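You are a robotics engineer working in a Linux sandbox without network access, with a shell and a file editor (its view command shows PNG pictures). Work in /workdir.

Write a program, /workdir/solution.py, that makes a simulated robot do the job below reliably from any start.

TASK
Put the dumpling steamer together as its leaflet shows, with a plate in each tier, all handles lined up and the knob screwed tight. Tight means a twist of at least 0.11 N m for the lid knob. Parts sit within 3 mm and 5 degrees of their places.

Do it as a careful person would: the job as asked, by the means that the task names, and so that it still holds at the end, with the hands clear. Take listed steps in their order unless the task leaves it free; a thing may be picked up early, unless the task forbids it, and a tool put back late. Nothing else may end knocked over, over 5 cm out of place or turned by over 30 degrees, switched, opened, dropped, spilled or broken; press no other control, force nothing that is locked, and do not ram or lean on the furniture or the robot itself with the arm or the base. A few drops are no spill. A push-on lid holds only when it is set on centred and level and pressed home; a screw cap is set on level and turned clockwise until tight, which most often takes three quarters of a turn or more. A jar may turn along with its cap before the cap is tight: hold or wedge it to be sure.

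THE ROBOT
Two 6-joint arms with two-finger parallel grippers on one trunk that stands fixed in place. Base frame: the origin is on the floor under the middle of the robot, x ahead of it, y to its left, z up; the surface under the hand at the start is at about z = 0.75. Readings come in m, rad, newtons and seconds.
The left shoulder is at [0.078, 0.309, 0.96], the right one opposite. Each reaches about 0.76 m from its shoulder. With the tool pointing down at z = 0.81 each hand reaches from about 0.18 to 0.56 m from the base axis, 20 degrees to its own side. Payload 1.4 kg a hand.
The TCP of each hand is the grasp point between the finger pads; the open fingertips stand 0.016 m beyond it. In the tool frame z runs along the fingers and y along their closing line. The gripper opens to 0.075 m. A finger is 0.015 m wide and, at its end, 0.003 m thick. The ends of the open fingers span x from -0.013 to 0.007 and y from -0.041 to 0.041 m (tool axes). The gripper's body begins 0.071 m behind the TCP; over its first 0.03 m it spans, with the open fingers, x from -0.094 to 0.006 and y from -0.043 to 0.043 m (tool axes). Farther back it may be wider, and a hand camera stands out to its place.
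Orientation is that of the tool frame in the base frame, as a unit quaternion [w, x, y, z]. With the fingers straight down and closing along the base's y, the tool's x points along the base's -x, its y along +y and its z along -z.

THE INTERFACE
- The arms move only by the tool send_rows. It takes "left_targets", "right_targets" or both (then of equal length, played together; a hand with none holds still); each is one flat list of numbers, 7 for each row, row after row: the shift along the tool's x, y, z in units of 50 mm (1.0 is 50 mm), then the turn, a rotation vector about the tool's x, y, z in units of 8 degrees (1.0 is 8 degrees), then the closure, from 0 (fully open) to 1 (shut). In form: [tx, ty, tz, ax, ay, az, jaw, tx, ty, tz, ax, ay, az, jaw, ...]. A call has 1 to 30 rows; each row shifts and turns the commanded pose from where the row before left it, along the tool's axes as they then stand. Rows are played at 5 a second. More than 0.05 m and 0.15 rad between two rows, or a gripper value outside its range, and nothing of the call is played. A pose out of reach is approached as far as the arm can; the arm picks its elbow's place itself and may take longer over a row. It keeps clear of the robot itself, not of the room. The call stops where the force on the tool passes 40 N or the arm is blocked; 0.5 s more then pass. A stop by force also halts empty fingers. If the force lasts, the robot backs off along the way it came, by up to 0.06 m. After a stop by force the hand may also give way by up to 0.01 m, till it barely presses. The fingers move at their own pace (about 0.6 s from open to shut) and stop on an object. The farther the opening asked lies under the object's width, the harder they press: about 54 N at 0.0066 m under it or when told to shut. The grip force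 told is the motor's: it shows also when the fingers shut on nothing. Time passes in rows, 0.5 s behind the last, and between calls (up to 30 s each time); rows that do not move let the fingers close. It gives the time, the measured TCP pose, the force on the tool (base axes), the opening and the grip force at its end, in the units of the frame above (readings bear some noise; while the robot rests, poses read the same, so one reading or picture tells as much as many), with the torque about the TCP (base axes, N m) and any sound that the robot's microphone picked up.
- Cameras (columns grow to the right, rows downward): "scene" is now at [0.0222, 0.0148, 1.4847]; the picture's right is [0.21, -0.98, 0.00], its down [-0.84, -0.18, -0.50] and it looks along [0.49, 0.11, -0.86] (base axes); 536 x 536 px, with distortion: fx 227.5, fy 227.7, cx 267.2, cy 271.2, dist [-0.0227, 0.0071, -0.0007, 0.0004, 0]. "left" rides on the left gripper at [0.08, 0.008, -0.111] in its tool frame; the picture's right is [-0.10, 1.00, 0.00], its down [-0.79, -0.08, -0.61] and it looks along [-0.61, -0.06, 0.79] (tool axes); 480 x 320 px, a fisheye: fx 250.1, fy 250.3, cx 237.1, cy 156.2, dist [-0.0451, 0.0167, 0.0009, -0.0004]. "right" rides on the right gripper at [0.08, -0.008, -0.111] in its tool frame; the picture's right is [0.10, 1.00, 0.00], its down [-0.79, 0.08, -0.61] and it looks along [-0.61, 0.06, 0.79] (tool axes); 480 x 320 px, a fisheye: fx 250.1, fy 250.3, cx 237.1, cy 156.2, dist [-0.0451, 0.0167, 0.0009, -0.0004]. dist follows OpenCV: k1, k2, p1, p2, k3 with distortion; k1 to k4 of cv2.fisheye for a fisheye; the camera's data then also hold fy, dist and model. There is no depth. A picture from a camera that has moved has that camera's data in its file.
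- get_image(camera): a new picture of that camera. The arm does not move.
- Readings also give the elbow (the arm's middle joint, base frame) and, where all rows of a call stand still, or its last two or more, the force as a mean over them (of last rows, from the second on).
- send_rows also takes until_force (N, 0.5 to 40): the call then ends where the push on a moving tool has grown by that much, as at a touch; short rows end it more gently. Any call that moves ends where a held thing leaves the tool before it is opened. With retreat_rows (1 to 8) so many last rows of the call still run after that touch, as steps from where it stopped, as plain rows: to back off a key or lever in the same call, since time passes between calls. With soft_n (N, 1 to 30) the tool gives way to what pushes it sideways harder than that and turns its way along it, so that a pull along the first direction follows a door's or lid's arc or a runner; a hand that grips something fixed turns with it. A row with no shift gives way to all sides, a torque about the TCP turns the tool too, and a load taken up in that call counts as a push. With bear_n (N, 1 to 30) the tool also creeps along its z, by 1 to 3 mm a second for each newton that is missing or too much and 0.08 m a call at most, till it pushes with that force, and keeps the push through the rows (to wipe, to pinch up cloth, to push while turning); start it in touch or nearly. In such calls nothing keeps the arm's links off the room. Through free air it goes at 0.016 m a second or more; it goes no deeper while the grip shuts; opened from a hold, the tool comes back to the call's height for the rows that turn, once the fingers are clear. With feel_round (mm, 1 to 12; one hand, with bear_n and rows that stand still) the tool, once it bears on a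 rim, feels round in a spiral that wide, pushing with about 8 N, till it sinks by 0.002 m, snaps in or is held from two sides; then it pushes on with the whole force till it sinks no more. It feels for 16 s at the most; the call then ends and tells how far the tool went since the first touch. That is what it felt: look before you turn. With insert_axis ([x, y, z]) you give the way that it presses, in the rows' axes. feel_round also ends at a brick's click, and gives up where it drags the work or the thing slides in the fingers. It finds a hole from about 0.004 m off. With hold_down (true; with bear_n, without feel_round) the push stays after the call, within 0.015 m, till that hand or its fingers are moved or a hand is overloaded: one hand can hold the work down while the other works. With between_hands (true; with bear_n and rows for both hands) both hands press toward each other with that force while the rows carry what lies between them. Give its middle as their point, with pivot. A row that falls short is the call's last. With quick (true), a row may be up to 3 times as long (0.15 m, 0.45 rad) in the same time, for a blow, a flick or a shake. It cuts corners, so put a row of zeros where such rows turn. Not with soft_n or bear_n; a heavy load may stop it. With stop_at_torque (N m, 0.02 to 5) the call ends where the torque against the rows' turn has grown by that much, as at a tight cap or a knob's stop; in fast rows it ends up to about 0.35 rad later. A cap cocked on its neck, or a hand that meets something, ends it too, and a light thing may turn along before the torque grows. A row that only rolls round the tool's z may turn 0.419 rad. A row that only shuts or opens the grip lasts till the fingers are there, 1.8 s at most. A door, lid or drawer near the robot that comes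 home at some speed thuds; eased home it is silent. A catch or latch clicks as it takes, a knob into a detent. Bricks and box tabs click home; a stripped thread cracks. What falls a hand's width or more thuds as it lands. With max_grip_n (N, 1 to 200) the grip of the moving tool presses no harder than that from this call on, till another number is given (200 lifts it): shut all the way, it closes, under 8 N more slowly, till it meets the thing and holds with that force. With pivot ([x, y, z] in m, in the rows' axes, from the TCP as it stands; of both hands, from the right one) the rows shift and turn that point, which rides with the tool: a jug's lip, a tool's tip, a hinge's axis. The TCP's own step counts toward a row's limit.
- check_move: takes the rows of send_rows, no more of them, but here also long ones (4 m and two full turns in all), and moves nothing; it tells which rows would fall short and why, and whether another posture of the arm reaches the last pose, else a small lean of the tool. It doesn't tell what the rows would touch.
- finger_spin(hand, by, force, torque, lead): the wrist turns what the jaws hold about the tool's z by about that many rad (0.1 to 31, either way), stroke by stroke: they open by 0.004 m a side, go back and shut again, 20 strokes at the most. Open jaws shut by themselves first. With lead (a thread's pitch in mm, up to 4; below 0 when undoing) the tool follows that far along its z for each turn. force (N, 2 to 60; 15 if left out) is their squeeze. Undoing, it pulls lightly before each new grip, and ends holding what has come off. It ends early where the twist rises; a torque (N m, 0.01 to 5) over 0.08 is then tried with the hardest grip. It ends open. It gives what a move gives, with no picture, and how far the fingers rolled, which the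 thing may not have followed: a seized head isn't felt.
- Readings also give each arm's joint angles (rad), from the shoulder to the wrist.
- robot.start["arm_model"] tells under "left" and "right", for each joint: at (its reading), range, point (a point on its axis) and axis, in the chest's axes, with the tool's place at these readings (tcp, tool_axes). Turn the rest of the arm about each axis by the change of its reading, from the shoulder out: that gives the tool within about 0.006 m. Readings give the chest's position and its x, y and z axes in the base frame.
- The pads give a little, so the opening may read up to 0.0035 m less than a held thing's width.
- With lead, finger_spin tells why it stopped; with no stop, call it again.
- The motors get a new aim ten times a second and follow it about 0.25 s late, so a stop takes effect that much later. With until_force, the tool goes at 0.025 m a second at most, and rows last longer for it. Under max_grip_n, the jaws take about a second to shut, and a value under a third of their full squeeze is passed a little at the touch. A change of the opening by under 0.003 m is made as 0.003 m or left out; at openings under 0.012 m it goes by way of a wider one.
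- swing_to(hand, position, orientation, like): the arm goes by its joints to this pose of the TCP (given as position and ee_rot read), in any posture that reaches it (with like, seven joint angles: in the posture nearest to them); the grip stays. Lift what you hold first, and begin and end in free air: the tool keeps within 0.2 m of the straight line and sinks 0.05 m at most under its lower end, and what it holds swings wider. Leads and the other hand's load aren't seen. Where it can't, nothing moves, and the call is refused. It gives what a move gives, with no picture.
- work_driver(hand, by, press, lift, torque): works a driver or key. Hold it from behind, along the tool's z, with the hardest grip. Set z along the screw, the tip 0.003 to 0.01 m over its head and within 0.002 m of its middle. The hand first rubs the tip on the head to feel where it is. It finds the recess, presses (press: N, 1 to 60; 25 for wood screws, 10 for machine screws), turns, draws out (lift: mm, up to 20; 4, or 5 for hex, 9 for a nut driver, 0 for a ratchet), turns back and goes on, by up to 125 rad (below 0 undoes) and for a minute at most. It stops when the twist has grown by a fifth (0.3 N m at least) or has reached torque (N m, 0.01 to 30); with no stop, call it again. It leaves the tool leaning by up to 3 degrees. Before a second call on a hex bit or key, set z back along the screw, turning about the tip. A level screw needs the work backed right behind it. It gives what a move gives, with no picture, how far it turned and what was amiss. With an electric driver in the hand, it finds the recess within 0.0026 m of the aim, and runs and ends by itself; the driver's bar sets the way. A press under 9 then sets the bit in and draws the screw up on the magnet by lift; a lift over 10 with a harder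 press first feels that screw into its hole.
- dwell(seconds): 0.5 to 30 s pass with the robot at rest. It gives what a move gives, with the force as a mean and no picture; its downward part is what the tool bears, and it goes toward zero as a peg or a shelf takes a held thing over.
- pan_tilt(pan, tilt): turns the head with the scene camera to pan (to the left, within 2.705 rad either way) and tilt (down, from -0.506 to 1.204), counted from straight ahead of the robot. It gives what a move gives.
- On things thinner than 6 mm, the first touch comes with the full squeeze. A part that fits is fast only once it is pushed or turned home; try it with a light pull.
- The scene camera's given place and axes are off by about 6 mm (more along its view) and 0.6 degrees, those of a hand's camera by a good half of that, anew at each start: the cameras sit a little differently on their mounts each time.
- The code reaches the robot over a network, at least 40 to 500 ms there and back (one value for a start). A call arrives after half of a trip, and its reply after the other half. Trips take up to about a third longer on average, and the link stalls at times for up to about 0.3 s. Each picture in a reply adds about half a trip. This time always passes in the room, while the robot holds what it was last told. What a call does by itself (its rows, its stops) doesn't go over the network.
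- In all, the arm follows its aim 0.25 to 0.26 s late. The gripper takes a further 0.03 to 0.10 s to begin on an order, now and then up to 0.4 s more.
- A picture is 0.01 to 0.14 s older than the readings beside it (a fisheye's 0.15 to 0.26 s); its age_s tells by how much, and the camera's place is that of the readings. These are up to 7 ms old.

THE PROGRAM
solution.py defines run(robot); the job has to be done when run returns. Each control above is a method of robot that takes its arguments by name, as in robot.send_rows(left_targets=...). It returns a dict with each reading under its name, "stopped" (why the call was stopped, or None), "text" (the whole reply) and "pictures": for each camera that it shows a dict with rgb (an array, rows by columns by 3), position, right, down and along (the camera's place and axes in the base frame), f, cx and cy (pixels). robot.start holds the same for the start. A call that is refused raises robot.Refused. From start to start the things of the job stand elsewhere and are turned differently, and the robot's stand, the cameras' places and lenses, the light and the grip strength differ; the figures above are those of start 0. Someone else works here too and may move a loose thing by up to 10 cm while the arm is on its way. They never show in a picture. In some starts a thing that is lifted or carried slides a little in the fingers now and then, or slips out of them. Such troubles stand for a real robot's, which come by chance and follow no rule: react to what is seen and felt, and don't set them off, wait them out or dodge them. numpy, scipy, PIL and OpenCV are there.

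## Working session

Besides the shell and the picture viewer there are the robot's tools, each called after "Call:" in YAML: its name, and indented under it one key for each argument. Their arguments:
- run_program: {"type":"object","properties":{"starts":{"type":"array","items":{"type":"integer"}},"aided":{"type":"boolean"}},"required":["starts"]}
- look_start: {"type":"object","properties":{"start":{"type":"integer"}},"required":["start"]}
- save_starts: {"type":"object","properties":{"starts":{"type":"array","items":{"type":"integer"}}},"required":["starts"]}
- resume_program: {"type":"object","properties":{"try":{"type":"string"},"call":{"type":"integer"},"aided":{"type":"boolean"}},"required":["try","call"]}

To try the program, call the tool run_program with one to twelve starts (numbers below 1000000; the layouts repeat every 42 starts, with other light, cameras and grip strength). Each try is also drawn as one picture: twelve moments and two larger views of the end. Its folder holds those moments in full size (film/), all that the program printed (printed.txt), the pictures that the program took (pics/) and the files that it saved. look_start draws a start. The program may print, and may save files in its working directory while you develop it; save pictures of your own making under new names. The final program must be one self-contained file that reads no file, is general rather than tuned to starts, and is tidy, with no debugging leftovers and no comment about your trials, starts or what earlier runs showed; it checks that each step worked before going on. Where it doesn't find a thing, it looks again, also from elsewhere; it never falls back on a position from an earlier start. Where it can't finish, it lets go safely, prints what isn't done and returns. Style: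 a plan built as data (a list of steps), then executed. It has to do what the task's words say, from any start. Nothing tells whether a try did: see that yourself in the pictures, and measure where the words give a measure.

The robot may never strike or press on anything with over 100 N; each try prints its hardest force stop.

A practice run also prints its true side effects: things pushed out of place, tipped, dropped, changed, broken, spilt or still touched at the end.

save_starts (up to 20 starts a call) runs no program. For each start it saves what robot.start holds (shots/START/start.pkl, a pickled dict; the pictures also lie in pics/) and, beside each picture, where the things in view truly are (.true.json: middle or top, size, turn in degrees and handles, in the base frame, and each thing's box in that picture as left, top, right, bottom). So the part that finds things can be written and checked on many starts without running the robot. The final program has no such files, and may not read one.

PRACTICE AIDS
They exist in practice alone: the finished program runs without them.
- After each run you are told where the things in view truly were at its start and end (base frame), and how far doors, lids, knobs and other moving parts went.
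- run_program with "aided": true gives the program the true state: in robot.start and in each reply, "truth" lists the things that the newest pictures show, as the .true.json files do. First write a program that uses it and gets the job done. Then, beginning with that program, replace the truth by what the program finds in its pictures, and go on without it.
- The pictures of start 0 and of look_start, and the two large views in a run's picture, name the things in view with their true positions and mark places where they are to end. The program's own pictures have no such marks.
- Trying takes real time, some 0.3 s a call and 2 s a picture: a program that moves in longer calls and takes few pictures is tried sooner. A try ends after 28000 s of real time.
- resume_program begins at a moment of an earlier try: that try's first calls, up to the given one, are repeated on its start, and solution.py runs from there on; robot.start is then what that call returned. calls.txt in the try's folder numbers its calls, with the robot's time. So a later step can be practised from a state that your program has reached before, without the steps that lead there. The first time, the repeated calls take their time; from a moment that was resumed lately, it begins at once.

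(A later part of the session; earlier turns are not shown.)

```bash
cd /workdir; cat src/g_plan.py src/h_job.py
```

```text
# ---------------------------------------------------------------- choosing grips

SEAT = {'tier': 10 * MM, 'lid': 10 * MM, 'plate': 39 * MM, 'knob': 8 * MM}    # how deep each part sinks into its place
LEAN = {'tier': 6 * DEG, 'lid': 6 * DEG, 'plate': 9 * DEG, 'knob': 0}         # how it leans while it is brought in
DIP = {'tier': 5 * MM, 'lid': 5 * MM, 'plate': 8 * MM}                        # how deep its low edge goes in first
WIDTH = {'tier': 3 * MM, 'lid': 5 * MM, 'plate': 14.5 * MM, 'knob': 31 * MM}  # between the fingers
OPENING = {'tier': 22 * MM, 'lid': 26 * MM, 'plate': 40 * MM, 'knob': 54 * MM}
SQUEEZE = {'tier': 200, 'lid': 200, 'plate': 200, 'knob': 25}
FINGERTIPS = np.array([(-4, 0, 16.5), (6, 0, 16.5)]) * MM


@lru_cache
def grips(kind):
    """Tool frames in the part's frame, and a cost for each. A tier is held by its wall, the others by their middle."""
    tip_z = {'tier': 31, 'lid': 34, 'plate': 8, 'knob': 11.5}[kind] * MM
    frames, costs = [], []
    for yaw, tilt in itertools.product(np.arange(0, 360, 10) * DEG, np.arange(0, 46, 5) * DEG):
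        T = tool((0, 0, 0), yaw, tilt)
        pad = apply(T, np.array([-1.5, 0, 9]) * MM)
        T[:3, 3] = -pad[0], -pad[1], tip_z - apply(T, FINGERTIPS)[:, 2].min()
        for side in (1, -1) if kind == 'tier' else (0,):
            frames.append(shifted(T, side * 70.5 * MM * heading(yaw + np.pi / 2)))
            costs.append(((tilt - 15 * DEG) / (25 * DEG)) ** 2)
    return np.array(frames), np.array(costs)


def back_off(T, height):
    """A tool frame raised by `height`, and drawn back half as far as its fingers lean."""
    return shifted(T, height * (UP - .5 * T[..., :3, 2] * [1, 1, 0]))


def strain(side, frames):
    """A cost for tool frames that grows toward the end of the arm's reach."""
    room = joint_room(side, frames)
    return np.where(room < .07, np.inf, (np.maximum(.35 - room, 0) / .18) ** 2)


def low_side(kind, grip):
    """The level direction, in the part's frame, of the edge that enters first: at the fingers or toward the wrist."""
    return unit((grip[..., :3, 3] if kind == 'tier' else grip[..., :3, 0] - grip[..., :3, 2]) * [1, 1, 0])


def leaning(kind, grip, share=1.):
    """The part's frame, tipped about its entering edge, in its level frame."""
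    low = low_side(kind, grip)
    R = rot(np.cross(UP, low) * LEAN[kind] * share)
    T = np.tile(np.eye(4), R.shape[:-2] + (1, 1))
    T[..., :3, :3], T[..., :3, 3] = R, .068 * (low - (R @ low[..., None])[..., 0])
    return T


@dataclass
class Transfer:
    side: str
    part: Part
    grip: np.ndarray
    goal: np.ndarray
    final: bool
    cost: float


def pick_frames(T, grip):
    at = T @ grip
    return np.stack([at, back_off(at, .012), back_off(at, .025), back_off(at, .055), shifted(at, UP * .03)], -3)


def place_frames(kind, T, grip, final):
    at = T @ grip
    entry = shifted(T @ leaning(kind, grip) @ grip, UP * (SEAT[kind] + .015)) if final else shifted(at, UP * .03)
    return np.stack([at, back_off(at, .012), back_off(at, .025), back_off(at, .05), entry], -3)


def has_room(side, kind, T, frames, others, margin):
    """Whether the open hand fits at these frames, beside the part at T and the others."""
    return (clearance(side, frames, OPENING[kind], others, floor=min(TABLE + BOARD, T[2, 3])).min() > margin
            and clearance(side, frames, OPENING[kind], [Part(kind, T)], floor=0).min() > (5 * MM if kind == 'tier' else 0))


def transfers(part, goals, final, others, sides=tuple(SIGN), margin=5 * MM, limit=np.inf):
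    """Ways to carry a part to one of these frames with one grip, the easiest first."""
    frames, costs = grips(part.kind)
    goals, found = np.array(goals), []
    for side in sides:
        cost = costs + strain(side, pick_frames(part.T, frames)).max(-1)
        index = np.flatnonzero(cost < limit)
        if len(index):
            at_goal = place_frames(part.kind, goals[:, None], frames[index], final)
            total = cost[index] + strain(side, at_goal).max(-1)
            total += .1 * np.linalg.norm(at_goal[..., 0, :3, 1] - (part.T @ frames[index])[:, :3, 1], axis=-1)
            found += [(total[g, i], side, index[i], g) for g, i in np.argwhere(total < limit)]
    fits = {}
    for cost, side, i, g in sorted(found)[:1500]:
        if (side, i) not in fits:
            fits[side, i] = has_room(side, part.kind, part.T, pick_frames(part.T, frames[i]), others, margin)
        if fits[side, i] and has_room(side, part.kind, goals[g], place_frames(part.kind, goals[g], frames[i], final)[:4], others, margin):
            yield Transfer(side, part, frames[i], goals[g], final, cost)


# ---------------------------------------------------------------- the job

KIT = ['pot'] + ['tier', 'plate'] * 3 + ['lid', 'knob']
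RISE = {('pot', 'tier'): 60 * MM, ('tier', 'tier'): 42 * MM, ('tier', 'plate'): 13 * MM,
        ('tier', 'lid'): 42 * MM, ('lid', 'knob'): 36 * MM}
PARK = {'left': tool((.17, .55, 1.02), 60 * DEG, 10 * DEG), 'right': tool((.24, -.33, 1.), 0, 0)}
HEAD = dict(pan=.33, tilt=.95)
LEANS = ring(6 * DEG, 0, 6)


def all_round(T, count):
    return [T @ level((0, 0, 0), k * 2 * np.pi / count) for k in range(count)]


def turns_of(kind, T):
    """The frames that are as good as T for this kind of part."""
    return all_round(T, 2 if SHAPES[kind].handle_z else 24)


class Job:
    def __init__(self, robot):
        self.robot, readings = robot, dict(robot.start)
        self.hands = {side: Hand(robot, side, readings) for side in SIGN}
        self.loose, self.stack = [], []
        self.head_bias = np.eye(4)
        self.scene = None
        self.on_table = []
        self.no_knob = []
        self.failures = 0

    def others(self, *parts):
        return [part for part in self.stack + self.loose if part not in parts]

    def place_for(self, kind, stack=None):
        """The frame that the next part takes on the stack."""
        below = [part for part in stack or self.stack if part.kind != 'plate'][-1]
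        return level(below.p + UP * RISE[below.kind, kind], yaw_of(self.stack[0].T))

    # ------------------------------------------------------------ moving and looking

    def travel(self, hand, goal):
        load = apply(inverse(hand.grip), hand.load.shape.surface) if hand.load else None

        def room_at(frames):
            return clearance(hand.side, frames, hand.width, self.others(hand.load), load)

        for _ in range(3):
            way = route(hand.side, hand.T, goal, room_at, .03) or route(hand.side, hand.T, goal, room_at, .015)
            if not way:
                raise Trouble(f'the {hand.side} hand has no free way')
            hand.move(way, step=.025 if hand.load else .035)
            distance, angle = gap(hand.T, goal)
            if distance < .02 and angle < 8 * DEG:
                return
        raise Trouble(f'the {hand.side} hand does not get there')

    def park(self, hand):
        if gap(hand.T, PARK[hand.side])[0] > .03:
            self.travel(hand, PARK[hand.side])

    def look(self, hand, parts, sigma=FIXED, reach=5 * DEG, leans=()):
        """Finds parts with a hand's camera and corrects what is believed of them and of the hand."""
        view, before = hand.view(), [part.T for part in parts]
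        around = [part for part in self.others(hand.load, *parts) if apart(part.T, view.T) < .35]
        if locate(view, parts, sigma, around, reach, leans) < FOUND[parts[-1].kind]:
            for part, T in zip(parts, before):
                part.T = T
            raise Trouble(f'the {hand.side} camera does not find the {parts[-1].kind}')
        hand.trust(view)
        return view

    def still_there(self, parts, sigma):
        """Whether the head sees these parts about where they are believed; it follows them if they have shifted."""
        seen = [Part(part.kind, part.T) for part in parts]
        if settle(self.scene, seen, sigma, self.others(*parts)) < .33:
            return False
        distance, angle = gap(seen[0].T, parts[0].T)
        if distance > 6 * MM or angle > 6 * DEG:
            for part, found in zip(parts, seen):
                part.T = found.T
        return True

    def find_stack(self):
        """Looks for the whole stack anew, by its top."""
        top = [part for part in self.stack if part.shape.handle_z][-1]
        fits = []
        for T in proposals(self.scene, top.kind, top.p[2], 9):
            T = min(turns_of(top.kind, T), key=lambda T: gap(T, top.T)[1])
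            parts = [Part(part.kind, T @ inverse(top.T) @ part.T) for part in self.stack]
            if apart(T, top.T) < .16:
                fits.append((settle(self.scene, parts, spread_of(8, 0, 0, 8)), parts))
        score, parts = max(fits, key=lambda fit: fit[0], default=(0, []))
        if score > .33:
            self.stack = parts

    def survey(self):
        """With the arms out of the way, finds from the head all parts that are not yet on the stack."""
        for hand in self.hands.values():
            self.park(hand)
        self.scene = View(self.robot.get_image(camera='scene')['pictures']['scene'])
        self.scene.T = self.scene.T @ self.head_bias
        if self.stack and not self.still_there(self.stack, spread_of(5, 0, 0, 4)):
            self.find_stack()
        kept = [part for part in self.loose if part.kind != 'knob' and self.still_there([part], spread_of(5, 2, 2, 5))]
        known = self.stack + kept
        missing = list((Counter(KIT[:-1]) - Counter(part.kind for part in known)).elements())
        options = {kind: [fit for fit in candidates(self.scene, kind, known) if all(apart(fit[1].T, part.T) > .11 for part in known)]
                   for kind in set(missing)}
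        found = kept + best_set(options, missing)
        self.on_table += [apply(part.T, ring(.06, 0, 8))[:, :2] for part in found if part not in kept]
        knobs = [part for part in self.loose if part.kind == 'knob']
        self.loose = found + self.find_knob(self.stack + found, knobs)

    def find_knob(self, around, known):
        if len(self.stack) == len(KIT):
            return []
        places = [knob for knob in knob_places(self.scene, around) if all(apart(knob.T, T) > .02 for T in self.no_knob)]
        if known and any(apart(knob.T, known[0].T) < .02 for knob in places):
            return known
        return places[:1]

    # ------------------------------------------------------------ picking up and setting down

    def pick(self, transfer):
        hand, part, grip = self.hands[transfer.side], transfer.part, transfer.grip
        kind = part.kind
        sigma = spread_of(3, 3, 1 if kind == 'knob' else 3, 5)
        hand.set_jaws(OPENING[kind])
        self.travel(hand, back_off(part.T @ grip, .055))
        expected = inverse(hand.T) @ part.T
        self.look(hand, [part], sigma, 10 * DEG, () if kind == 'knob' else LEANS)
        if (gap(expected, inverse(hand.T) @ part.T)[0] > .025 * (1 + self.failures)
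                or not has_room(hand.side, kind, part.T, pick_frames(part.T, grip), self.others(part), 2 * MM)):
            raise Trouble(f'the {kind} does not lie as expected')
        hand.reach(back_off(part.T @ grip, .025), 3 * MM)
        self.look(hand, [part], sigma)
        hand.reach(back_off(part.T @ grip, .025), 2 * MM)
        hand.move([back_off(part.T @ grip, .012), part.T @ grip], **SLOW, until_force=20)
        for _ in range(3):
            self.look(hand, [part], sigma)
            if gap(hand.T, part.T @ grip)[0] < 2 * MM:
                break
            hand.reach(part.T @ grip, 1.2 * MM)
        hand.take(part, SQUEEZE[kind])
        hand.move([shifted(hand.T, UP * .035)], step=.01)
        hand.view()
        return hand

    def release(self, hand):
        hand.let_go(OPENING[hand.load.kind])
        hand.move([back_off(hand.T, .012), back_off(hand.T, .04)], step=.008)

    def set_down(self, hand, goal):
        """Sets the load on the table or on a board; which of them it is shows at the touch."""
        part = hand.load
        self.travel(hand, shifted(goal @ hand.grip, UP * .03))
        hand.view()
        hand.reach(shifted(goal @ hand.grip, UP * .016), 2 * MM)
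        hand.move([shifted(goal @ hand.grip, UP * -.012)], step=2.5 * MM, until_force=20)
        hand.move([shifted(hand.aim, (hand.read - hand.aim)[2, 3] * .7 * UP) @ hand.bias], **SLOW, onward=True)
        part.T = shifted(goal, (part.p - goal[:3, 3]) * [1, 1, 0])
        self.release(hand)

    def free_places(self, part):
        """(cost, frame) for spots on the table where a part has room; edges under it and a long way to the stack cost."""
        others, radius = self.others(part), part.shape.radius
        shade = cv2.GaussianBlur(np.log(from_above(self.scene, self.scene.grey, TABLE) + 20), (0, 0), 1.5)
        size = 2 * int((radius + .008 + .02 * (part.kind == 'knob')) / CELL) + 1
        rough = cv2.dilate(np.hypot(*np.gradient(shade)), cv2.getStructuringElement(cv2.MORPH_ELLIPSE, (size, size)))
        border = cv2.convexHull(np.float32(np.vstack(self.on_table)))
        spots = np.dstack([GRID, np.full(rough.shape, TABLE + BOARD / 2)])[::4, ::4].reshape(-1, 3)
        cost = (np.clip(rough[::4, ::4].ravel() / .02 - 1, 0, 1.5) * (4 if part.kind == 'knob' else 1)
                + 2 * np.linalg.norm(spots - self.stack[0].p, axis=1))
        cost[[cv2.pointPolygonTest(border, tuple(p[:2]), True) < min(.03, radius) for p in spots]] = np.inf
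        for other in others:
            footprint = apply(inverse(other.T), spots) * [1, 1, 0] + UP * (other.shape.handle_z or 1 * MM)
            cost[other.shape.distance(footprint) < radius + .02 + .02 * bool(part.shape.handle_z)] = np.inf
        places = []
        while np.isfinite(cost.min()):
            best = cost.argmin()
            places.append((cost[best], level(spots[best])))
            cost[np.linalg.norm(spots - spots[best], axis=1) < .05] = np.inf
        return places

    def plan_transfer(self, kind, sides=tuple(SIGN)):
        """The easiest way to bring a part of this kind to the stack, or else to where another grip can take it on."""
        goals = turns_of(kind, self.place_for(kind))
        parts = [part for part in self.loose if part.kind == kind]
        ways = [(way.cost, way) for part in parts for way in islice(transfers(part, goals, True, self.others(part), sides), 1)]
        if not ways or min(cost for cost, _ in ways) > 3.5:
            for part in parts:
                for cost, spot in self.free_places(part)[:20]:
                    for way in islice(transfers(part, all_round(spot, 12), False, self.others(part)), 1):
                        for then in islice(transfers(Part(kind, way.goal), goals, True, self.others(part), sides), 1):
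                            ways.append((way.cost + then.cost + cost + 1.5, way))
        if not ways:
            raise Trouble(f'no {kind} is found within reach')
        return min(ways, key=lambda way: way[0])[1]

    def fetch(self, kind, sides=tuple(SIGN)):
        """Picks up a part with a grip that suits its place. Returns the hand and that place."""
        for _ in range(4):
            self.survey()
            transfer = self.plan_transfer(kind, sides)
            hand = self.pick(transfer)
            if transfer.final:
                return hand, transfer.goal
            self.set_down(hand, transfer.goal)
        raise Trouble(f'the {kind} cannot be brought to the stack')

    # ------------------------------------------------------------ stacking

    def fit_in(self, hand, goal):
        """Dips the load's low edge into the rim, draws it against the wall, and lets the rest of it follow."""
        kind = hand.load.kind
        seat, dip, back = SEAT[kind], DIP[kind], 6 * MM

        def at(lean, back, up):
            low = goal[:3, :3] @ low_side(kind, hand.grip)
            return shifted(goal @ leaning(kind, hand.grip, lean), up * UP - back * low) @ hand.grip

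        self.travel(hand, at(1, back, seat + .035))
        self.look(hand, self.stack, reach=9 * DEG)
        for _ in range(4):
            hand.reach(at(1, back, seat + .008), 1.2 * MM)
            self.look(hand, self.stack)
            distance, angle = gap(hand.T, at(1, back, seat + .008))
            if distance < 2 * MM and angle < 2 * DEG:
                break
        inside, gently = max(seat - dip - 6 * MM, 0), dict(step=2.5 * MM, turn=1 * DEG, until_force=30)
        hand.move([at(1, back, seat - dip)], **gently)
        hand.reach(at(1, back, seat - dip), 2 * MM, 1)
        hand.move([at(1, -5 * MM, seat - dip), at(0, -4 * MM, inside)], onward=True, **gently)
        if inside and hand.load.p[2] > goal[2, 3] + inside + 6 * MM:
            return False
        hand.move([at(0, -1 * MM, inside * .7 - 2 * MM), at(0, 0, -5 * MM)], onward=True, **gently)
        sunk = hand.load.p[2] < goal[2, 3] + 4 * MM
        hand.move([at(0, 0, -2 * MM)], onward=True, **gently)
        return sunk

    def misfit(self, part, stack):
        """How a part sits on a stack: sideways shift, height, tilt and turn from its place."""
        T = inverse(self.place_for(part.kind, stack)) @ part.T
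        return np.linalg.norm(T[:2, 3]), T[2, 3], tilt_of(T), wrap(yaw_of(T), np.pi) if part.shape.handle_z else 0.

    def is_seated(self, part, stack):
        shift, height, tilt, _ = self.misfit(part, stack)
        return shift < 4 * MM and abs(height) < 3.5 * MM and tilt < 3 * DEG

    def add(self, kind):
        hand, goal = self.fetch(kind)
        part = hand.load
        for _ in range(3):
            if self.fit_in(hand, goal):
                break
            hand.move([shifted(hand.aim @ hand.bias, UP * (SEAT[kind] + .025))], step=.008, onward=True)
        else:
            raise Trouble(f'the {kind} does not go into its place')
        self.release(hand)
        view = self.look(hand, self.stack + [part])
        refine([view], [(self.stack, FIXED), ([part], spread_of(3, 3, 3, 4))], (3, 2, 1.5, 1, 1))
        if not self.is_seated(part, self.stack):
            raise Trouble(f'the {kind} does not sit in its place')
        part.T = level([*part.p[:2], self.place_for(kind)[2, 3]], yaw_of(part.T))
        self.loose.remove(part)
        self.stack.append(part)

    # ------------------------------------------------------------ the steps before and after

    def prepare(self):
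        """Sets up the cameras: those on the hands by the fingers, that in the head by what the hands see from near."""
        self.robot.pan_tilt(**HEAD)
        for hand in self.hands.values():
            hand.set_jaws(OPEN)
            self.park(hand)
            hand.calibrate()
        self.loose = []
        self.survey()
        parts = [part for part in self.loose if part.kind != 'knob']
        pots = [part for part in parts if part.kind == 'pot']
        if not pots:
            raise Trouble('the pot is not found')
        seen = {}
        for side, part in (('right', min(parts, key=lambda part: part.p[1])), ('left', max(parts, key=lambda part: part.p[1])),
                           ('left', pots[0])):
            hand, near = self.hands[side], Part(part.kind, level([*part.p[:2], TABLE], yaw_of(part.T)) if part in pots else part.T)
            self.travel(hand, lookout(side, apply(part.T, UP * (part.shape.height + .07))))
            view = hand.view()
            flat = part.kind == 'pot'
            if locate(view, [near], spread_of(20, 0 if flat else 3, 0 if flat else 3, 8), (), 11 * DEG, () if flat else LEANS) > SURE[part.kind]:
                hand.trust(view)
                seen[part] = near.T
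        if pots[0] not in seen:
            raise Trouble('the pot is not found from near')
        given = self.scene.T @ inverse(self.head_bias)
        self.scene.sigma = spread_of(8, 8, 1.5, 1.5)
        groups = [([part], spread_of(3, 0 if part in pots else 3, 0 if part in pots else 3, 3) if part in seen else spread_of(40, 3, 2.5, 8))
                  for part in parts]
        refine([self.scene], groups, (2, 2, 1.5, 1.5, 1, 1, 1), (), [given] + [seen.get(part, level([*part.p[:2], TABLE + BOARD / 2], yaw_of(part.T))) for part in parts])
        self.head_bias = inverse(given) @ self.scene.T
        self.stack, self.loose = pots, [part for part in parts if part not in pots]

    def recover(self):
        """Frees the hands after something went wrong; a part that is still held is set down."""
        for hand in self.hands.values():
            if hand.load and hand.width < WIDTH[hand.load.kind] - 4 * MM:
                hand.load = None
            if hand.load:
                part = hand.load
                hand.move([shifted(hand.T, UP * .03)], step=.008)
                goals = np.array([T for _, spot in self.free_places(part) for T in all_round(spot, 12)])
                frames = place_frames(part.kind, goals, hand.grip, False)
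                for k in np.argsort(strain(hand.side, frames).max(-1)):
                    if has_room(hand.side, part.kind, goals[k], frames[k], self.others(part), 3 * MM):
                        self.set_down(hand, goals[k])
                        break
            elif gap(hand.T, PARK[hand.side])[0] > .03:
                hand.let_go(max(hand.opening, hand.width + .015) if not hand.opening else hand.opening)
                hand.move([back_off(hand.T, .04)], step=.01)


def lookout(side, p):
    """An easy tool frame at a point, for a look at what lies below."""
    frames = np.array([tool(p, yaw, tilt) for yaw in np.arange(-90, 91, 10) * DEG for tilt in np.arange(10, 46, 5) * DEG])
    return frames[np.argmin(strain(side, frames) - joint_room(side, frames) + frames[:, 2, 2])]


PLAN = [('set up the cameras and find the pot', Job.prepare),
        ('first tier on the pot', Job.add, 'tier'),
        ('plate in the first tier', Job.add, 'plate'),
        ('second tier', Job.add, 'tier'),
        ('plate in the second tier', Job.add, 'plate'),
        ('third tier', Job.add, 'tier'),
        ('plate in the third tier', Job.add, 'plate'),
        ('lid', Job.add, 'lid'),
        ('clear', Job.survey)]


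def run(robot):
    job = Job(robot)
    for done, (name, step, *arguments) in enumerate(PLAN):
        for job.failures in range(4):
            try:
                step(job, *arguments)
                break
            except Trouble as trouble:
                print(f'{name}: {trouble}')
                job.recover()
        else:
            print('Not done:', '; '.join(step[0] for step in PLAN[done:]))
            return
```

```bash
cd /workdir; cat dev/z_debug.py dev/vt.py dev/fm.py dev/x1.py
```

```text
# ======== development hooks
import sys, pickle, os, time, traceback
np.set_printoptions(precision=1, suppress=True, linewidth=200, floatmode='fixed')
_KIND={'steamer pot':'pot','steamer tier':'tier','steamer lid':'lid','perforated plate':'plate','lid knob':'knob'}
class _D: truth=[]; t=0; n=0; calls=0; pic=0; job=None; f=None; last={}
def note(*a):
    if _D.f is None: _D.f=open('trace.txt','w')
    print(f'{_D.t:6.1f} c{_D.calls}',*a,file=_D.f,flush=True)
def _who(n=2,m=3):
    f=sys._getframe(n); out=[]
    while f and len(out)<m:
        if not f.f_code.co_name.startswith(('_','<')): out.append(f.f_code.co_name)
        f=f.f_back
    return '<'.join(out)
def _true(part):
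    c=apply(part.T,UP*part.shape.height/2)
    ts=[t for t in _D.truth if _KIND.get(t['name'])==part.kind]
    return min(ts,key=lambda t:np.linalg.norm(t['centre']-c)) if ts else None
def _err(part):
    t=_true(part)
    if not t: return ''
    c=apply(part.T,UP*part.shape.height/2)
    return f"{part.kind} err {(c-t['centre'])/MM} yaw {wrap(yaw_of(part.T)-t['yaw']*DEG,np.pi)/DEG if part.shape.handle_z else 0:.1f} tilt {tilt_of(part.T)/DEG:.1f}/{t['tilt']}"
def _rel(a,b):
    ta,tb=_true(a),_true(b)
    if not ta or not tb: return ''
    return f"TRUE {a.kind}-{b.kind} {(np.array(ta['centre'])-tb['centre'])/MM-UP*(a.shape.height-b.shape.height)/2/MM} yaw {wrap((ta['yaw']-tb['yaw'])*DEG,np.pi)/DEG:.0f} tilt {ta['tilt']} EST {(apply(a.T,UP*a.shape.height/2)-UP*a.shape.height/2-b.p)/MM} yaw {wrap(yaw_of(a.T)-yaw_of(b.T),np.pi)/DEG:.1f} tilt {tilt_of(a.T)/DEG:.1f}"
def _draw(view,parts,around=(),sc=2,im=None):
    if im is None:
        im=cv2.resize((255*(view.rgb[...,::-1]/255.)**.8).astype(np.uint8),None,fx=sc,fy=sc,interpolation=cv2.INTER_CUBIC)
    m=cv2.resize(view.open,None,fx=sc,fy=sc,interpolation=cv2.INTER_NEAREST); im[cv2.Canny(m*255,50,100)>0]=(255,128,0)
    for e in edges_of(view,parts,around):
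        if not len(e.pixels): continue
        o,b=e.match(.8)
        for q,a,bb in zip(e.pixels,e.along,b):
            q=(q+.5)*sc-.5; cv2.line(im,tuple(((q-a*sc*.6)*16).astype(int)),tuple(((q+a*sc*.6)*16).astype(int)),(0,255,0) if bb>.4 else (0,0,255),1,cv2.LINE_AA,4)
    return im
def _save(view,im,tag):
    os.makedirs('fits',exist_ok=True)
    im=np.ascontiguousarray(im[::-1,::-1]) if view.fisheye else im.copy()
    cv2.putText(im,f'{_D.pic} {tag}',(5,22),0,.7,(0,255,255),2); cv2.imwrite(f'fits/{_D.pic:03d}.jpg',im,[1,85])
_locate=locate
def locate(view,parts,sigma,around=(),reach=9*DEG,leans=()):
    t0=time.process_time(); rel=inverse(view.T)@parts[-1].T
    case=dict(T=view.T,pivot=view.pivot,vsigma=view.sigma,open=np.packbits(view.open),parts=[(p.kind,p.T) for p in parts],sigma=sigma,around=[(p.kind,p.T) for p in around],reach=reach,leans=leans,pic=_D.pic,who=_who(),truth=_D.truth)
    h=_D.job.hands.get(_D.cam); case.update(read=h.read,mount=h.mount,side=h.side)
    q=_locate(view,parts,sigma,around,reach,leans)
    d,a=gap(rel,inverse(view.T)@parts[-1].T)
    s=support(view,parts,around).sum(0)
    case.update(q=q,T2=view.T,parts2=[p.T for p in parts]); pickle.dump(case,open('cases.pkl','ab'))
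    note(f'  pic{_D.pic} {_who()} q {q:.2f} ({s[0,1]:.0f}+{s[1,1]:.0f}) moved {d/MM:.1f} {a/DEG:.1f} {_err(parts[-1]) if "find_load" not in _who() else parts[-1].kind} [{time.process_time()-t0:.1f}s]')
    view._im=_draw(view,parts,around,im=getattr(view,'_im',None)); _save(view,view._im,f'{_who()} {q:.2f}')
    return q
def _wrap(cls,name,after):
    f=getattr(cls,name)
    def _g(self,*a,**k):
        r=f(self,*a,**k); after(self,r,*a,**k); return r
    setattr(cls,name,_g)
def _after_trust(h,r,view):
    b=h.bias; s=f'    bias {b[:3,3]/MM} {rotvec(b[:3,:3])/DEG}'
    if h.load and _D.job.stack: s+=' '+_rel(h.load,_D.job.stack[0] if h.load.kind!='knob' else _D.job.stack[-1])
    note(s)
_wrap(Hand,'trust',_after_trust)
def _after_load(h,r,view):
    g=inverse(h.grip); note(f'    in hand {g[:3,3]/MM} z {g[:3,2]*57.3} w {h.width/MM:.1f}')
_wrap(Hand,'find_load',_after_load)
def _after_move(h,r,way,**k):
    e=(h.read-h.aim)[:3,3]/MM; s=''
    if h.load and _D.job.stack and apart(h.load.T,_D.job.stack[0].T)<.03: s=_rel(h.load,_D.job.stack[0] if h.load.kind!='knob' else _D.job.stack[-1])
    note(f'{h.side} {_who(3,2)} n{len(way)} to {(h.T[:3,3]/MM).round().astype(int)} off {e} {gap(h.read,h.aim)[1]/DEG:.1f} F {np.array(h.reading("contact_force"))} {s}')
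_wrap(Hand,'move',_after_move)
_wrap(Hand,'set_jaws',lambda h,r,o,*a,**k:note(f'{h.side} jaws {o/MM:.0f} -> {h.width/MM:.1f} {h.reading("grip_force")}'))
_wrap(Hand,'calibrate',lambda h,r:note(f'{h.side} mount {r} {(h.mount-MOUNT[h.side])[:3,3]/MM}'))
def _after_survey(j,r,*a):
    note('SURVEY stack',len(j.stack),_err(j.stack[0]) if j.stack else '')
    if not j.stack or len(j.stack)==1 or j.failures:
        for p in j.loose: note('   ',(p.p/MM).round().astype(int),_err(p) or p.kind)
    pickle.dump(dict(calls=_D.calls,pic=_D.pic,T=j.scene.T,stack=[(p.kind,p.T) for p in j.stack],loose=[(p.kind,p.T) for p in j.loose],on_table=j.on_table,truth=_D.truth,head_bias=j.head_bias,hands={s:(h.mount,h.bias) for s,h in j.hands.items()}),open('surveys.pkl','ab'))
    _save(j.scene,_draw(j.scene,j.stack+j.loose),'survey')
_wrap(Job,'survey',_after_survey)
def _after_plan(j,w,*a):
    T=w.part.T@w.grip; G=w.goal@w.grip
    note(f'PLAN {w.part.kind} {w.side} final {w.final} cost {w.cost:.1f} from {(w.part.p/MM).round()} to {(w.goal[:3,3]/MM).round()} tilt {np.arccos(-T[2,2])/DEG:.0f} yaw {np.arctan2(-T[0,1],T[1,1])/DEG:.0f} -> {np.arctan2(-G[0,1],G[1,1])/DEG:.0f}')
_wrap(Job,'plan_transfer',_after_plan)
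_wrap(Job,'misfit',lambda j,r,p,s:note(f'    misfit {_who(3,2)} {r[0]/MM:.1f} {r[1]/MM:.1f} {r[2]/DEG:.1f} {r[3]/DEG:.1f} {_rel(p,j.stack[0])}'))
_wrap(Job,'__init__',lambda j,r,*a:setattr(_D,'job',j))
_init=Trouble.__init__
def _trouble(self,*a): note('TROUBLE',*a,_who()); _init(self,*a)
Trouble.__init__=_trouble
class _Robot:
    def __init__(s,r): s.r=r; s.start=r.start; s.Refused=r.Refused; _D.truth=r.start.get('truth',[])
    def __getattr__(s,name):
        def _call(**k):
            rep=getattr(s.r,name)(**k); _D.calls+=1; _D.t=rep.get('time_s',_D.t); _D.truth=rep.get('truth',_D.truth)
            extra=[l for l in rep['text'].split('\n') if not l.startswith(('left_','right_','chest','head','time','left joints','right joints','taken'))]
            if extra: note('  TEXT',[e[:200] for e in extra])
            pickle.dump((name,k,{a:b for a,b in rep.items() if a not in('pictures','text')},_who(2,4)),open('calls.pkl','ab'))
            for c,p in rep.get('pictures',{}).items():
                _D.pic+=1; _D.cam=c; pickle.dump((_D.pic,c,p),open('pics.pkl','ab'))
            return rep
        return _call
_run=run
def run(robot):
    try: _run(_Robot(robot))
    except Exception: note(traceback.format_exc()); print(traceback.format_exc()[-600:])
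    print('time',_D.t,'calls',_D.calls,'pics',_D.pic,'cpu',round(time.process_time()))
import sys,pickle,glob,json
for f in sorted(glob.glob('/workdir/src/[a-eg]_*.py')): exec(open(f).read())
np.set_printoptions(precision=2, suppress=True, linewidth=200)
KIND={'steamer pot':'pot','steamer tier':'tier','steamer lid':'lid','perforated plate':'plate','lid knob':'knob'}
def true_parts(things):
    out=[]
    for t in things:
        if t['name'] in KIND:
            k=KIND[t['name']]; p=Part(k,level(np.array(t['centre'])-UP*SHAPES[k].height/2,t['yaw']*DEG)); p.tilt=t['tilt']; out.append(p)
    return out
def pics(run):
    L=pickle.load(open(sorted(glob.glob(f'/workdir/runs/{run}*'))[0]+'/log.pkl','rb')); out=[]; last={}
    for t,r in L:
        last={**last,**r}
        for c,p in r.get('pictures',{}).items(): out.append((t,c,p,last))
    return out
def draw(view,parts,around=(),sc=3,box=None,spread=.8):
    im=cv2.resize((255*(view.rgb[...,::-1]/255.)**.8).astype(np.uint8),None,fx=sc,fy=sc,interpolation=cv2.INTER_CUBIC)
    m=cv2.resize(view.open,None,fx=sc,fy=sc,interpolation=cv2.INTER_NEAREST); im[cv2.Canny(m*255,50,100)>0]=(255,128,0)
    for e in edges_of(view,parts,around):
        o,b=e.match(spread)
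        for q,a,bb in zip(e.pixels,e.along,b):
            q=(q+.5)*sc-.5; cv2.line(im,tuple(((q-a*sc*.6)*16).astype(int)),tuple(((q+a*sc*.6)*16).astype(int)),(0,255,0) if bb>.4 else (0,0,255),1,cv2.LINE_AA,4)
    return np.ascontiguousarray(im[::-1,::-1]) if view.fisheye else im
def mont(ims,cols,name='/tmp/a.png'):
    ims=list(ims)
    while len(ims)%cols: ims.append(ims[0]*0)
    cv2.imwrite(name,np.vstack([np.hstack(ims[i:i+cols]) for i in range(0,len(ims),cols)]))
def quat_R(q): return Rotation.from_quat([q[1],q[2],q[3],q[0]]).as_matrix()
def toolT(r,h): return frame(r[h+'_position'],quat_R(r[h+'_ee_rot']))
MOUNT={'right':frame([.0804,-.0079,-.1106],rot([-0.53357,-0.48381,1.41545]))}
_F=np.diag([1.,-1,1,1]); MOUNT['left']=_F@MOUNT['right']@np.diag([-1.,1,1,1])
def calib(pic,h,spreads=(10,8,6,4,3,2,1.5,1,1)):
    v=View(pic); v.T=MOUNT[h].copy(); v.sigma=np.array([4*MM]*3+[.4*DEG]*3); f=Part('fingers',np.eye(4))
    refine([v],[([f],np.full(6,1e-6))],spreads); s=support(v,[f])[0,1]
    return v,f,s[0]/s[1]
def hand_view(pic,T,w,mount):
    v=View(pic); v.T=T@mount; v.blank_all(T,(*finger_pieces(w),BODY,RACK),2); v.pivot=apply(inverse(mount),WRIST); v.sigma=np.array([5*MM]*3+[3*DEG]*3); v.mount=mount; return v
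def load_set(kind):
    out=[]
    for p,T,w,m,Tv,k,Tp,ar,q in pickle.load(open('/tmp/set.pkl','rb')):
        if k==kind:
            v=hand_view(p,T,w,m); v.T=Tv; out.append((v,Part(k,Tp),[Part(*x) for x in ar]))
    return out
def load_all(f):
    out=[]
    with open(f,'rb') as h:
        while True:
            try: out.append(pickle.load(h))
            except EOFError: return out
def joint_log(run,side):
    C=load_all(f'/workdir/runs/{run}/calls.pkl'); st=pickle.load(open('/workdir/shots/%s/start.pkl'%(int(run.split('start')[1])%42),'rb'))
    cmd=toolT(st,side); out=[]
    for name,k,rep,who in C:
        if side+'_targets' in k:
            rows=np.reshape(k[side+'_targets'],(-1,7))
            for r in rows: cmd=cmd@frame(r[:3]*.05,rot(r[3:6]*8*DEG))
            T=toolT(rep,side)
            if rep['stopped']: cmd=T
            out.append((joints(side,cmd),joints(side,T),np.delete(rep[side+'_joint angles'],2),cmd,T,who,rep))
    return out
def scatter(sets,title,xr,yr,w=220,h=150):
    im=np.full((h,w,3),255,np.uint8)
    X=lambda x:int((x/xr+1)*w/2); Y=lambda y:int((1-y/yr)*h/2)
    for g in np.arange(-100,101,5): cv2.line(im,(0,Y(g)),(w,Y(g)),(230,230,230) if g else (120,120,120))
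    cv2.line(im,(X(0),0),(X(0),h),(120,120,120))
    for (x,y),c in zip(sets,[(255,0,0),(0,0,255),(0,150,0)]):
        for a,b in zip(x,y): cv2.circle(im,(X(np.clip(a,-xr*.98,xr*.98)),Y(b)),2,c,-1)
    cv2.putText(im,title,(2,11),0,.4,(0,0,0)); cv2.rectangle(im,(0,0),(w-1,h-1),(0,0,0)); return im
def dev_job(run,k=-1):
    import importlib; sys.path.insert(0,'/workdir')
    ns={}; exec(''.join(open(f).read() for f in sorted(glob.glob('/workdir/src/*.py'))),globals())
    S=load_all(f'/workdir/runs/{run}/surveys.pkl')[k]; P={i:p for i,c,p in load_all(f'/workdir/runs/{run}/pics.pkl')}
    class R: start=pickle.load(open('/workdir/shots/0/start.pkl','rb'))
    j=Job(R); j.stack=[Part(*x) for x in S['stack']]; j.loose=[Part(*x) for x in S['loose']]; j.on_table=S['on_table']; j.scene=View(P[S['pic']]); j.scene.T=S['T']
    return j,S
import sys,cv2,numpy as np
run=sys.argv[1]; cols=int(sys.argv[2]); sc=float(sys.argv[3]); ims=[]
for i in sys.argv[4:]:
    r=run
    if ':' in i: r,i=i.split(':')
    im=cv2.imread(f'/workdir/runs/{r}/fits/{int(i):03d}.jpg')
    if im is None: im=np.zeros((640,960,3),np.uint8)
    if im.shape[0]>700: im=im[200:840,56:1016]
    ims.append(cv2.resize(im,None,fx=sc,fy=sc,interpolation=cv2.INTER_AREA))
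while len(ims)%cols: ims.append(ims[0]*0)
cv2.imwrite('/tmp/c.png',np.vstack([np.hstack(ims[i:i+cols]) for i in range(0,len(ims),cols)]))
def _run(robot):
    job=Job(robot); rnd=np.random.default_rng(1)
    for side,T in (('right',tool((.52,.094,.92),41*DEG,41*DEG)),('left',tool((.41,.15,.99),-20*DEG,15*DEG)),('right',tool((.4,-.2,.85),0,20*DEG))):
        h=job.hands[side]; h.move([T]); cur=T
        for k in range(30):
            s=[1,2,4][k%3]
            nxt=shifted(turned(T,rnd.normal(0,.3*s*DEG,3),T[:3,3]),rnd.normal(0,s*MM,3))
            h.move([nxt],step=.012 if k<15 else .0025)
        h.move([PARK[side]])
```

```bash
cd /workdir; ls start0 start0/pics shots | head -80; cat shots/0/pics/*scene*.true.json | head -120; ls runs/016_start15; cat runs/016_start15/printed.txt
```

```text
shots:
0
1
10
11
12
13
14
15
16
17
18
19
2
20
21
22
23
24
25
26
27
28
29
3
30
31
32
33
34
35
36
37
38
39
4
5
6
7
8
9

start0:
pics

start0/pics:
000_left.json
000_left.png
000_right.json
000_right.png
000_scene.json
000_scene.png
{"time_s": 0.0, "things": [{"name": "steamer pot", "centre": [0.407, 0.154, 0.785], "size": [0.188, 0.144, 0.07], "yaw": -91.0, "tilt": 0, "foot_top_z": [0.75, 0.82], "box": [225, 250, 280, 294]}, {"name": "steamer tier", "centre": [0.346, 0.393, 0.784], "size": [0.188, 0.144, 0.052], "yaw": -59.0, "tilt": 0, "foot_top_z": [0.758, 0.81], "box": [154, 254, 210, 295]}, {"name": "perforated plate", "centre": [0.316, -0.077, 0.77], "size": [0.134, 0.134, 0.025], "yaw": 172.0, "tilt": 0, "foot_top_z": [0.758, 0.783], "box": [293, 293, 334, 330]}, {"name": "steamer tier", "centre": [0.516, 0.403, 0.784], "size": [0.188, 0.144, 0.052], "yaw": -59.0, "tilt": 0, "foot_top_z": [0.758, 0.81], "box": [171, 219, 221, 255]}, {"name": "perforated plate", "centre": [0.575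, -0.093, 0.768], "size": [0.134, 0.134, 0.025], "yaw": 76.0, "tilt": 5, "foot_top_z": [0.749, 0.788], "box": [307, 237, 341, 265]}, {"name": "steamer tier", "centre": [0.334, 0.582, 0.784], "size": [0.188, 0.144, 0.052], "yaw": -59.0, "tilt": 0, "foot_top_z": [0.758, 0.81], "box": [104, 248, 159, 288]}, {"name": "perforated plate", "centre": [0.296, -0.248, 0.77], "size": [0.134, 0.134, 0.025], "yaw": -2.0, "tilt": 0, "foot_top_z": [0.758, 0.783], "box": [343, 307, 386, 348]}, {"name": "steamer lid", "centre": [0.504, 0.593, 0.78], "size": [0.188, 0.144, 0.044], "yaw": -59.0, "tilt": 0, "foot_top_z": [0.758, 0.802], "box": [128, 221, 177, 250]}, {"name": "lid knob", "centre": [0.486, -0.266, 0.77], "size": [0.032, 0.032, 0.024], "yaw": 155.0, "tilt": 0, "foot_top_z": [0.758, 0.782]}, {"name": "plate board", "centre": [0.389, -0.143, 0.754], "size": [0.32, 0.32, 0.008], "yaw": -94.0, "tilt": 0, "foot_top_z": [0.75, 0.758], "box": [279, 250, 381, 354]}, {"name": "tier board", "centre": [0.425, 0.493, 0.754], "size": [0.37, 0.33, 0.008], "yaw": -87.0, "tilt": 0, "foot_top_z": [0.75, 0.758], "box": [107, 223, 225, 302]}]}calls.pkl
calls.txt
cases.pkl
film
film.png
fits
pics
pics.pkl
printed.txt
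solution.py
surveys.pkl
trace.txt
time 422.0 calls 271 pics 88 cpu 53
```

View /workdir/start0/pics/000_scene.png

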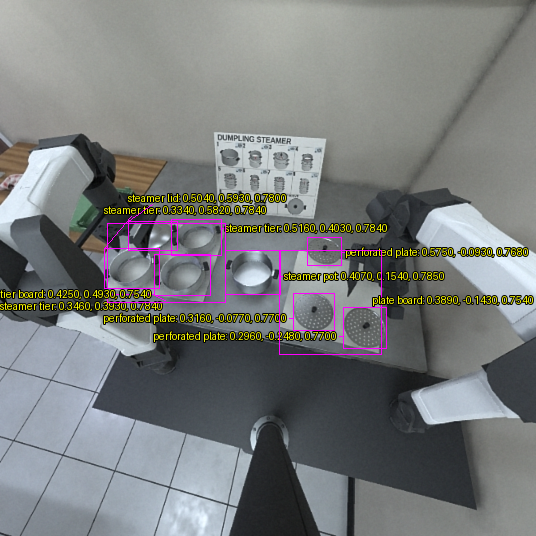

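```bash
cd /workdir; python dev/fm.py 016_start15 3 0.55 55 56 57 58 59 60 && echo ok; grep -n "pic5[4-9]\|pic6[01]" -A1 runs/016_start15/trace.txt | cut -c1-260
```

```text
ok
257: 250.6 c161   pic54 look<pick<fetch q 0.62 (207+27) moved 0.8 0.1 tier err [ 0.5  4.9 -3.2] yaw 0.3 tilt 2.1/0 [0.4s]
258- 250.6 c161     bias [6.8 2.0 8.4] [0.2 3.2 1.1]
--
260: 253.6 c163   pic55 look<pick<fetch q 0.64 (196+15) moved 1.3 0.2 tier err [ 0.5  4.7 -3.2] yaw 0.4 tilt 2.3/0 [0.4s]
261- 253.6 c163     bias [7.1 2.9 8.1] [0.1 3.2 1.1]
--
264: 256.8 c166   pic56 find_load<view<pick q 0.62 (184+15) moved 1.0 0.4 tier [0.1s]
265- 256.8 c166     in hand [12.4 70.3 46.9] z [-19.7  -0.4 -53.8] w 3.1
--
267: 262.0 c168   pic57 find_load<view<look q 0.53 (188+16) moved 4.5 5.4 tier [0.0s]
268- 262.0 c168     in hand [14.1 70.6 51.1] z [-19.8  -0.2 -53.8] w 3.1
269: 262.0 c168   pic57 look<fit_in<add q 0.53 (196+4) moved 6.1 1.2 plate err [-4.7 -1.7 -0.5] yaw 0.0 tilt 0.0/0 [0.8s]
270- 262.0 c168     bias [ 6.8 -0.6  7.0] [1.1 3.2 0.5] TRUE tier-pot [ -1.0   3.0 190.0] yaw -1 tilt 5 EST [ -1.0  -1.3 189.3] yaw -5.4 tilt 4.7
--
273: 265.5 c171   pic58 find_load<view<look q 0.60 (192+16) moved 0.9 2.0 tier [0.1s]
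274- 265.5 c171     in hand [14.2 70.7 52.0] z [-19.0  -0.7 -54.1] w 3.1
275: 265.5 c171   pic58 look<fit_in<add q 0.56 (222+12) moved 2.8 1.0 plate err [-4.7 -1.7 -0.5] yaw 0.0 tilt 0.0/0 [0.8s]
276- 265.5 c171     bias [7.0 1.0 5.7] [1.1 4.1 1.1] TRUE tier-pot [  5.0   6.0 170.0] yaw 4 tilt 6 EST [  5.1   1.9 169.1] yaw -2.1 tilt 6.6
--
279: 268.5 c174   pic59 find_load<view<look q 0.62 (194+16) moved 0.1 0.1 tier [0.0s]
280- 268.5 c174     in hand [14.1 70.8 52.0] z [-18.9  -0.8 -54.1] w 3.1
281: 268.5 c174   pic59 look<fit_in<add q 0.53 (215+14) moved 0.8 0.5 plate err [-4.7 -1.7 -0.5] yaw 0.0 tilt 0.0/0 [0.8s]
282- 268.5 c174     bias [7.3 0.1 6.0] [1.0 4.0 1.6] TRUE tier-pot [  5.0   2.0 170.0] yaw 6 tilt 6 EST [  5.7  -1.1 169.5] yaw -0.5 tilt 6.4
--
289: 280.6 c181   pic60 look<add<run q 0.56 (441+40) moved 0.9 6.1 tier err [-3.4 -2.9 -1.1] yaw -6.6 tilt 0.1/0 [1.1s]
290- 280.6 c181     bias [14.1  1.3  2.3] [3.2 3.4 7.3]
```

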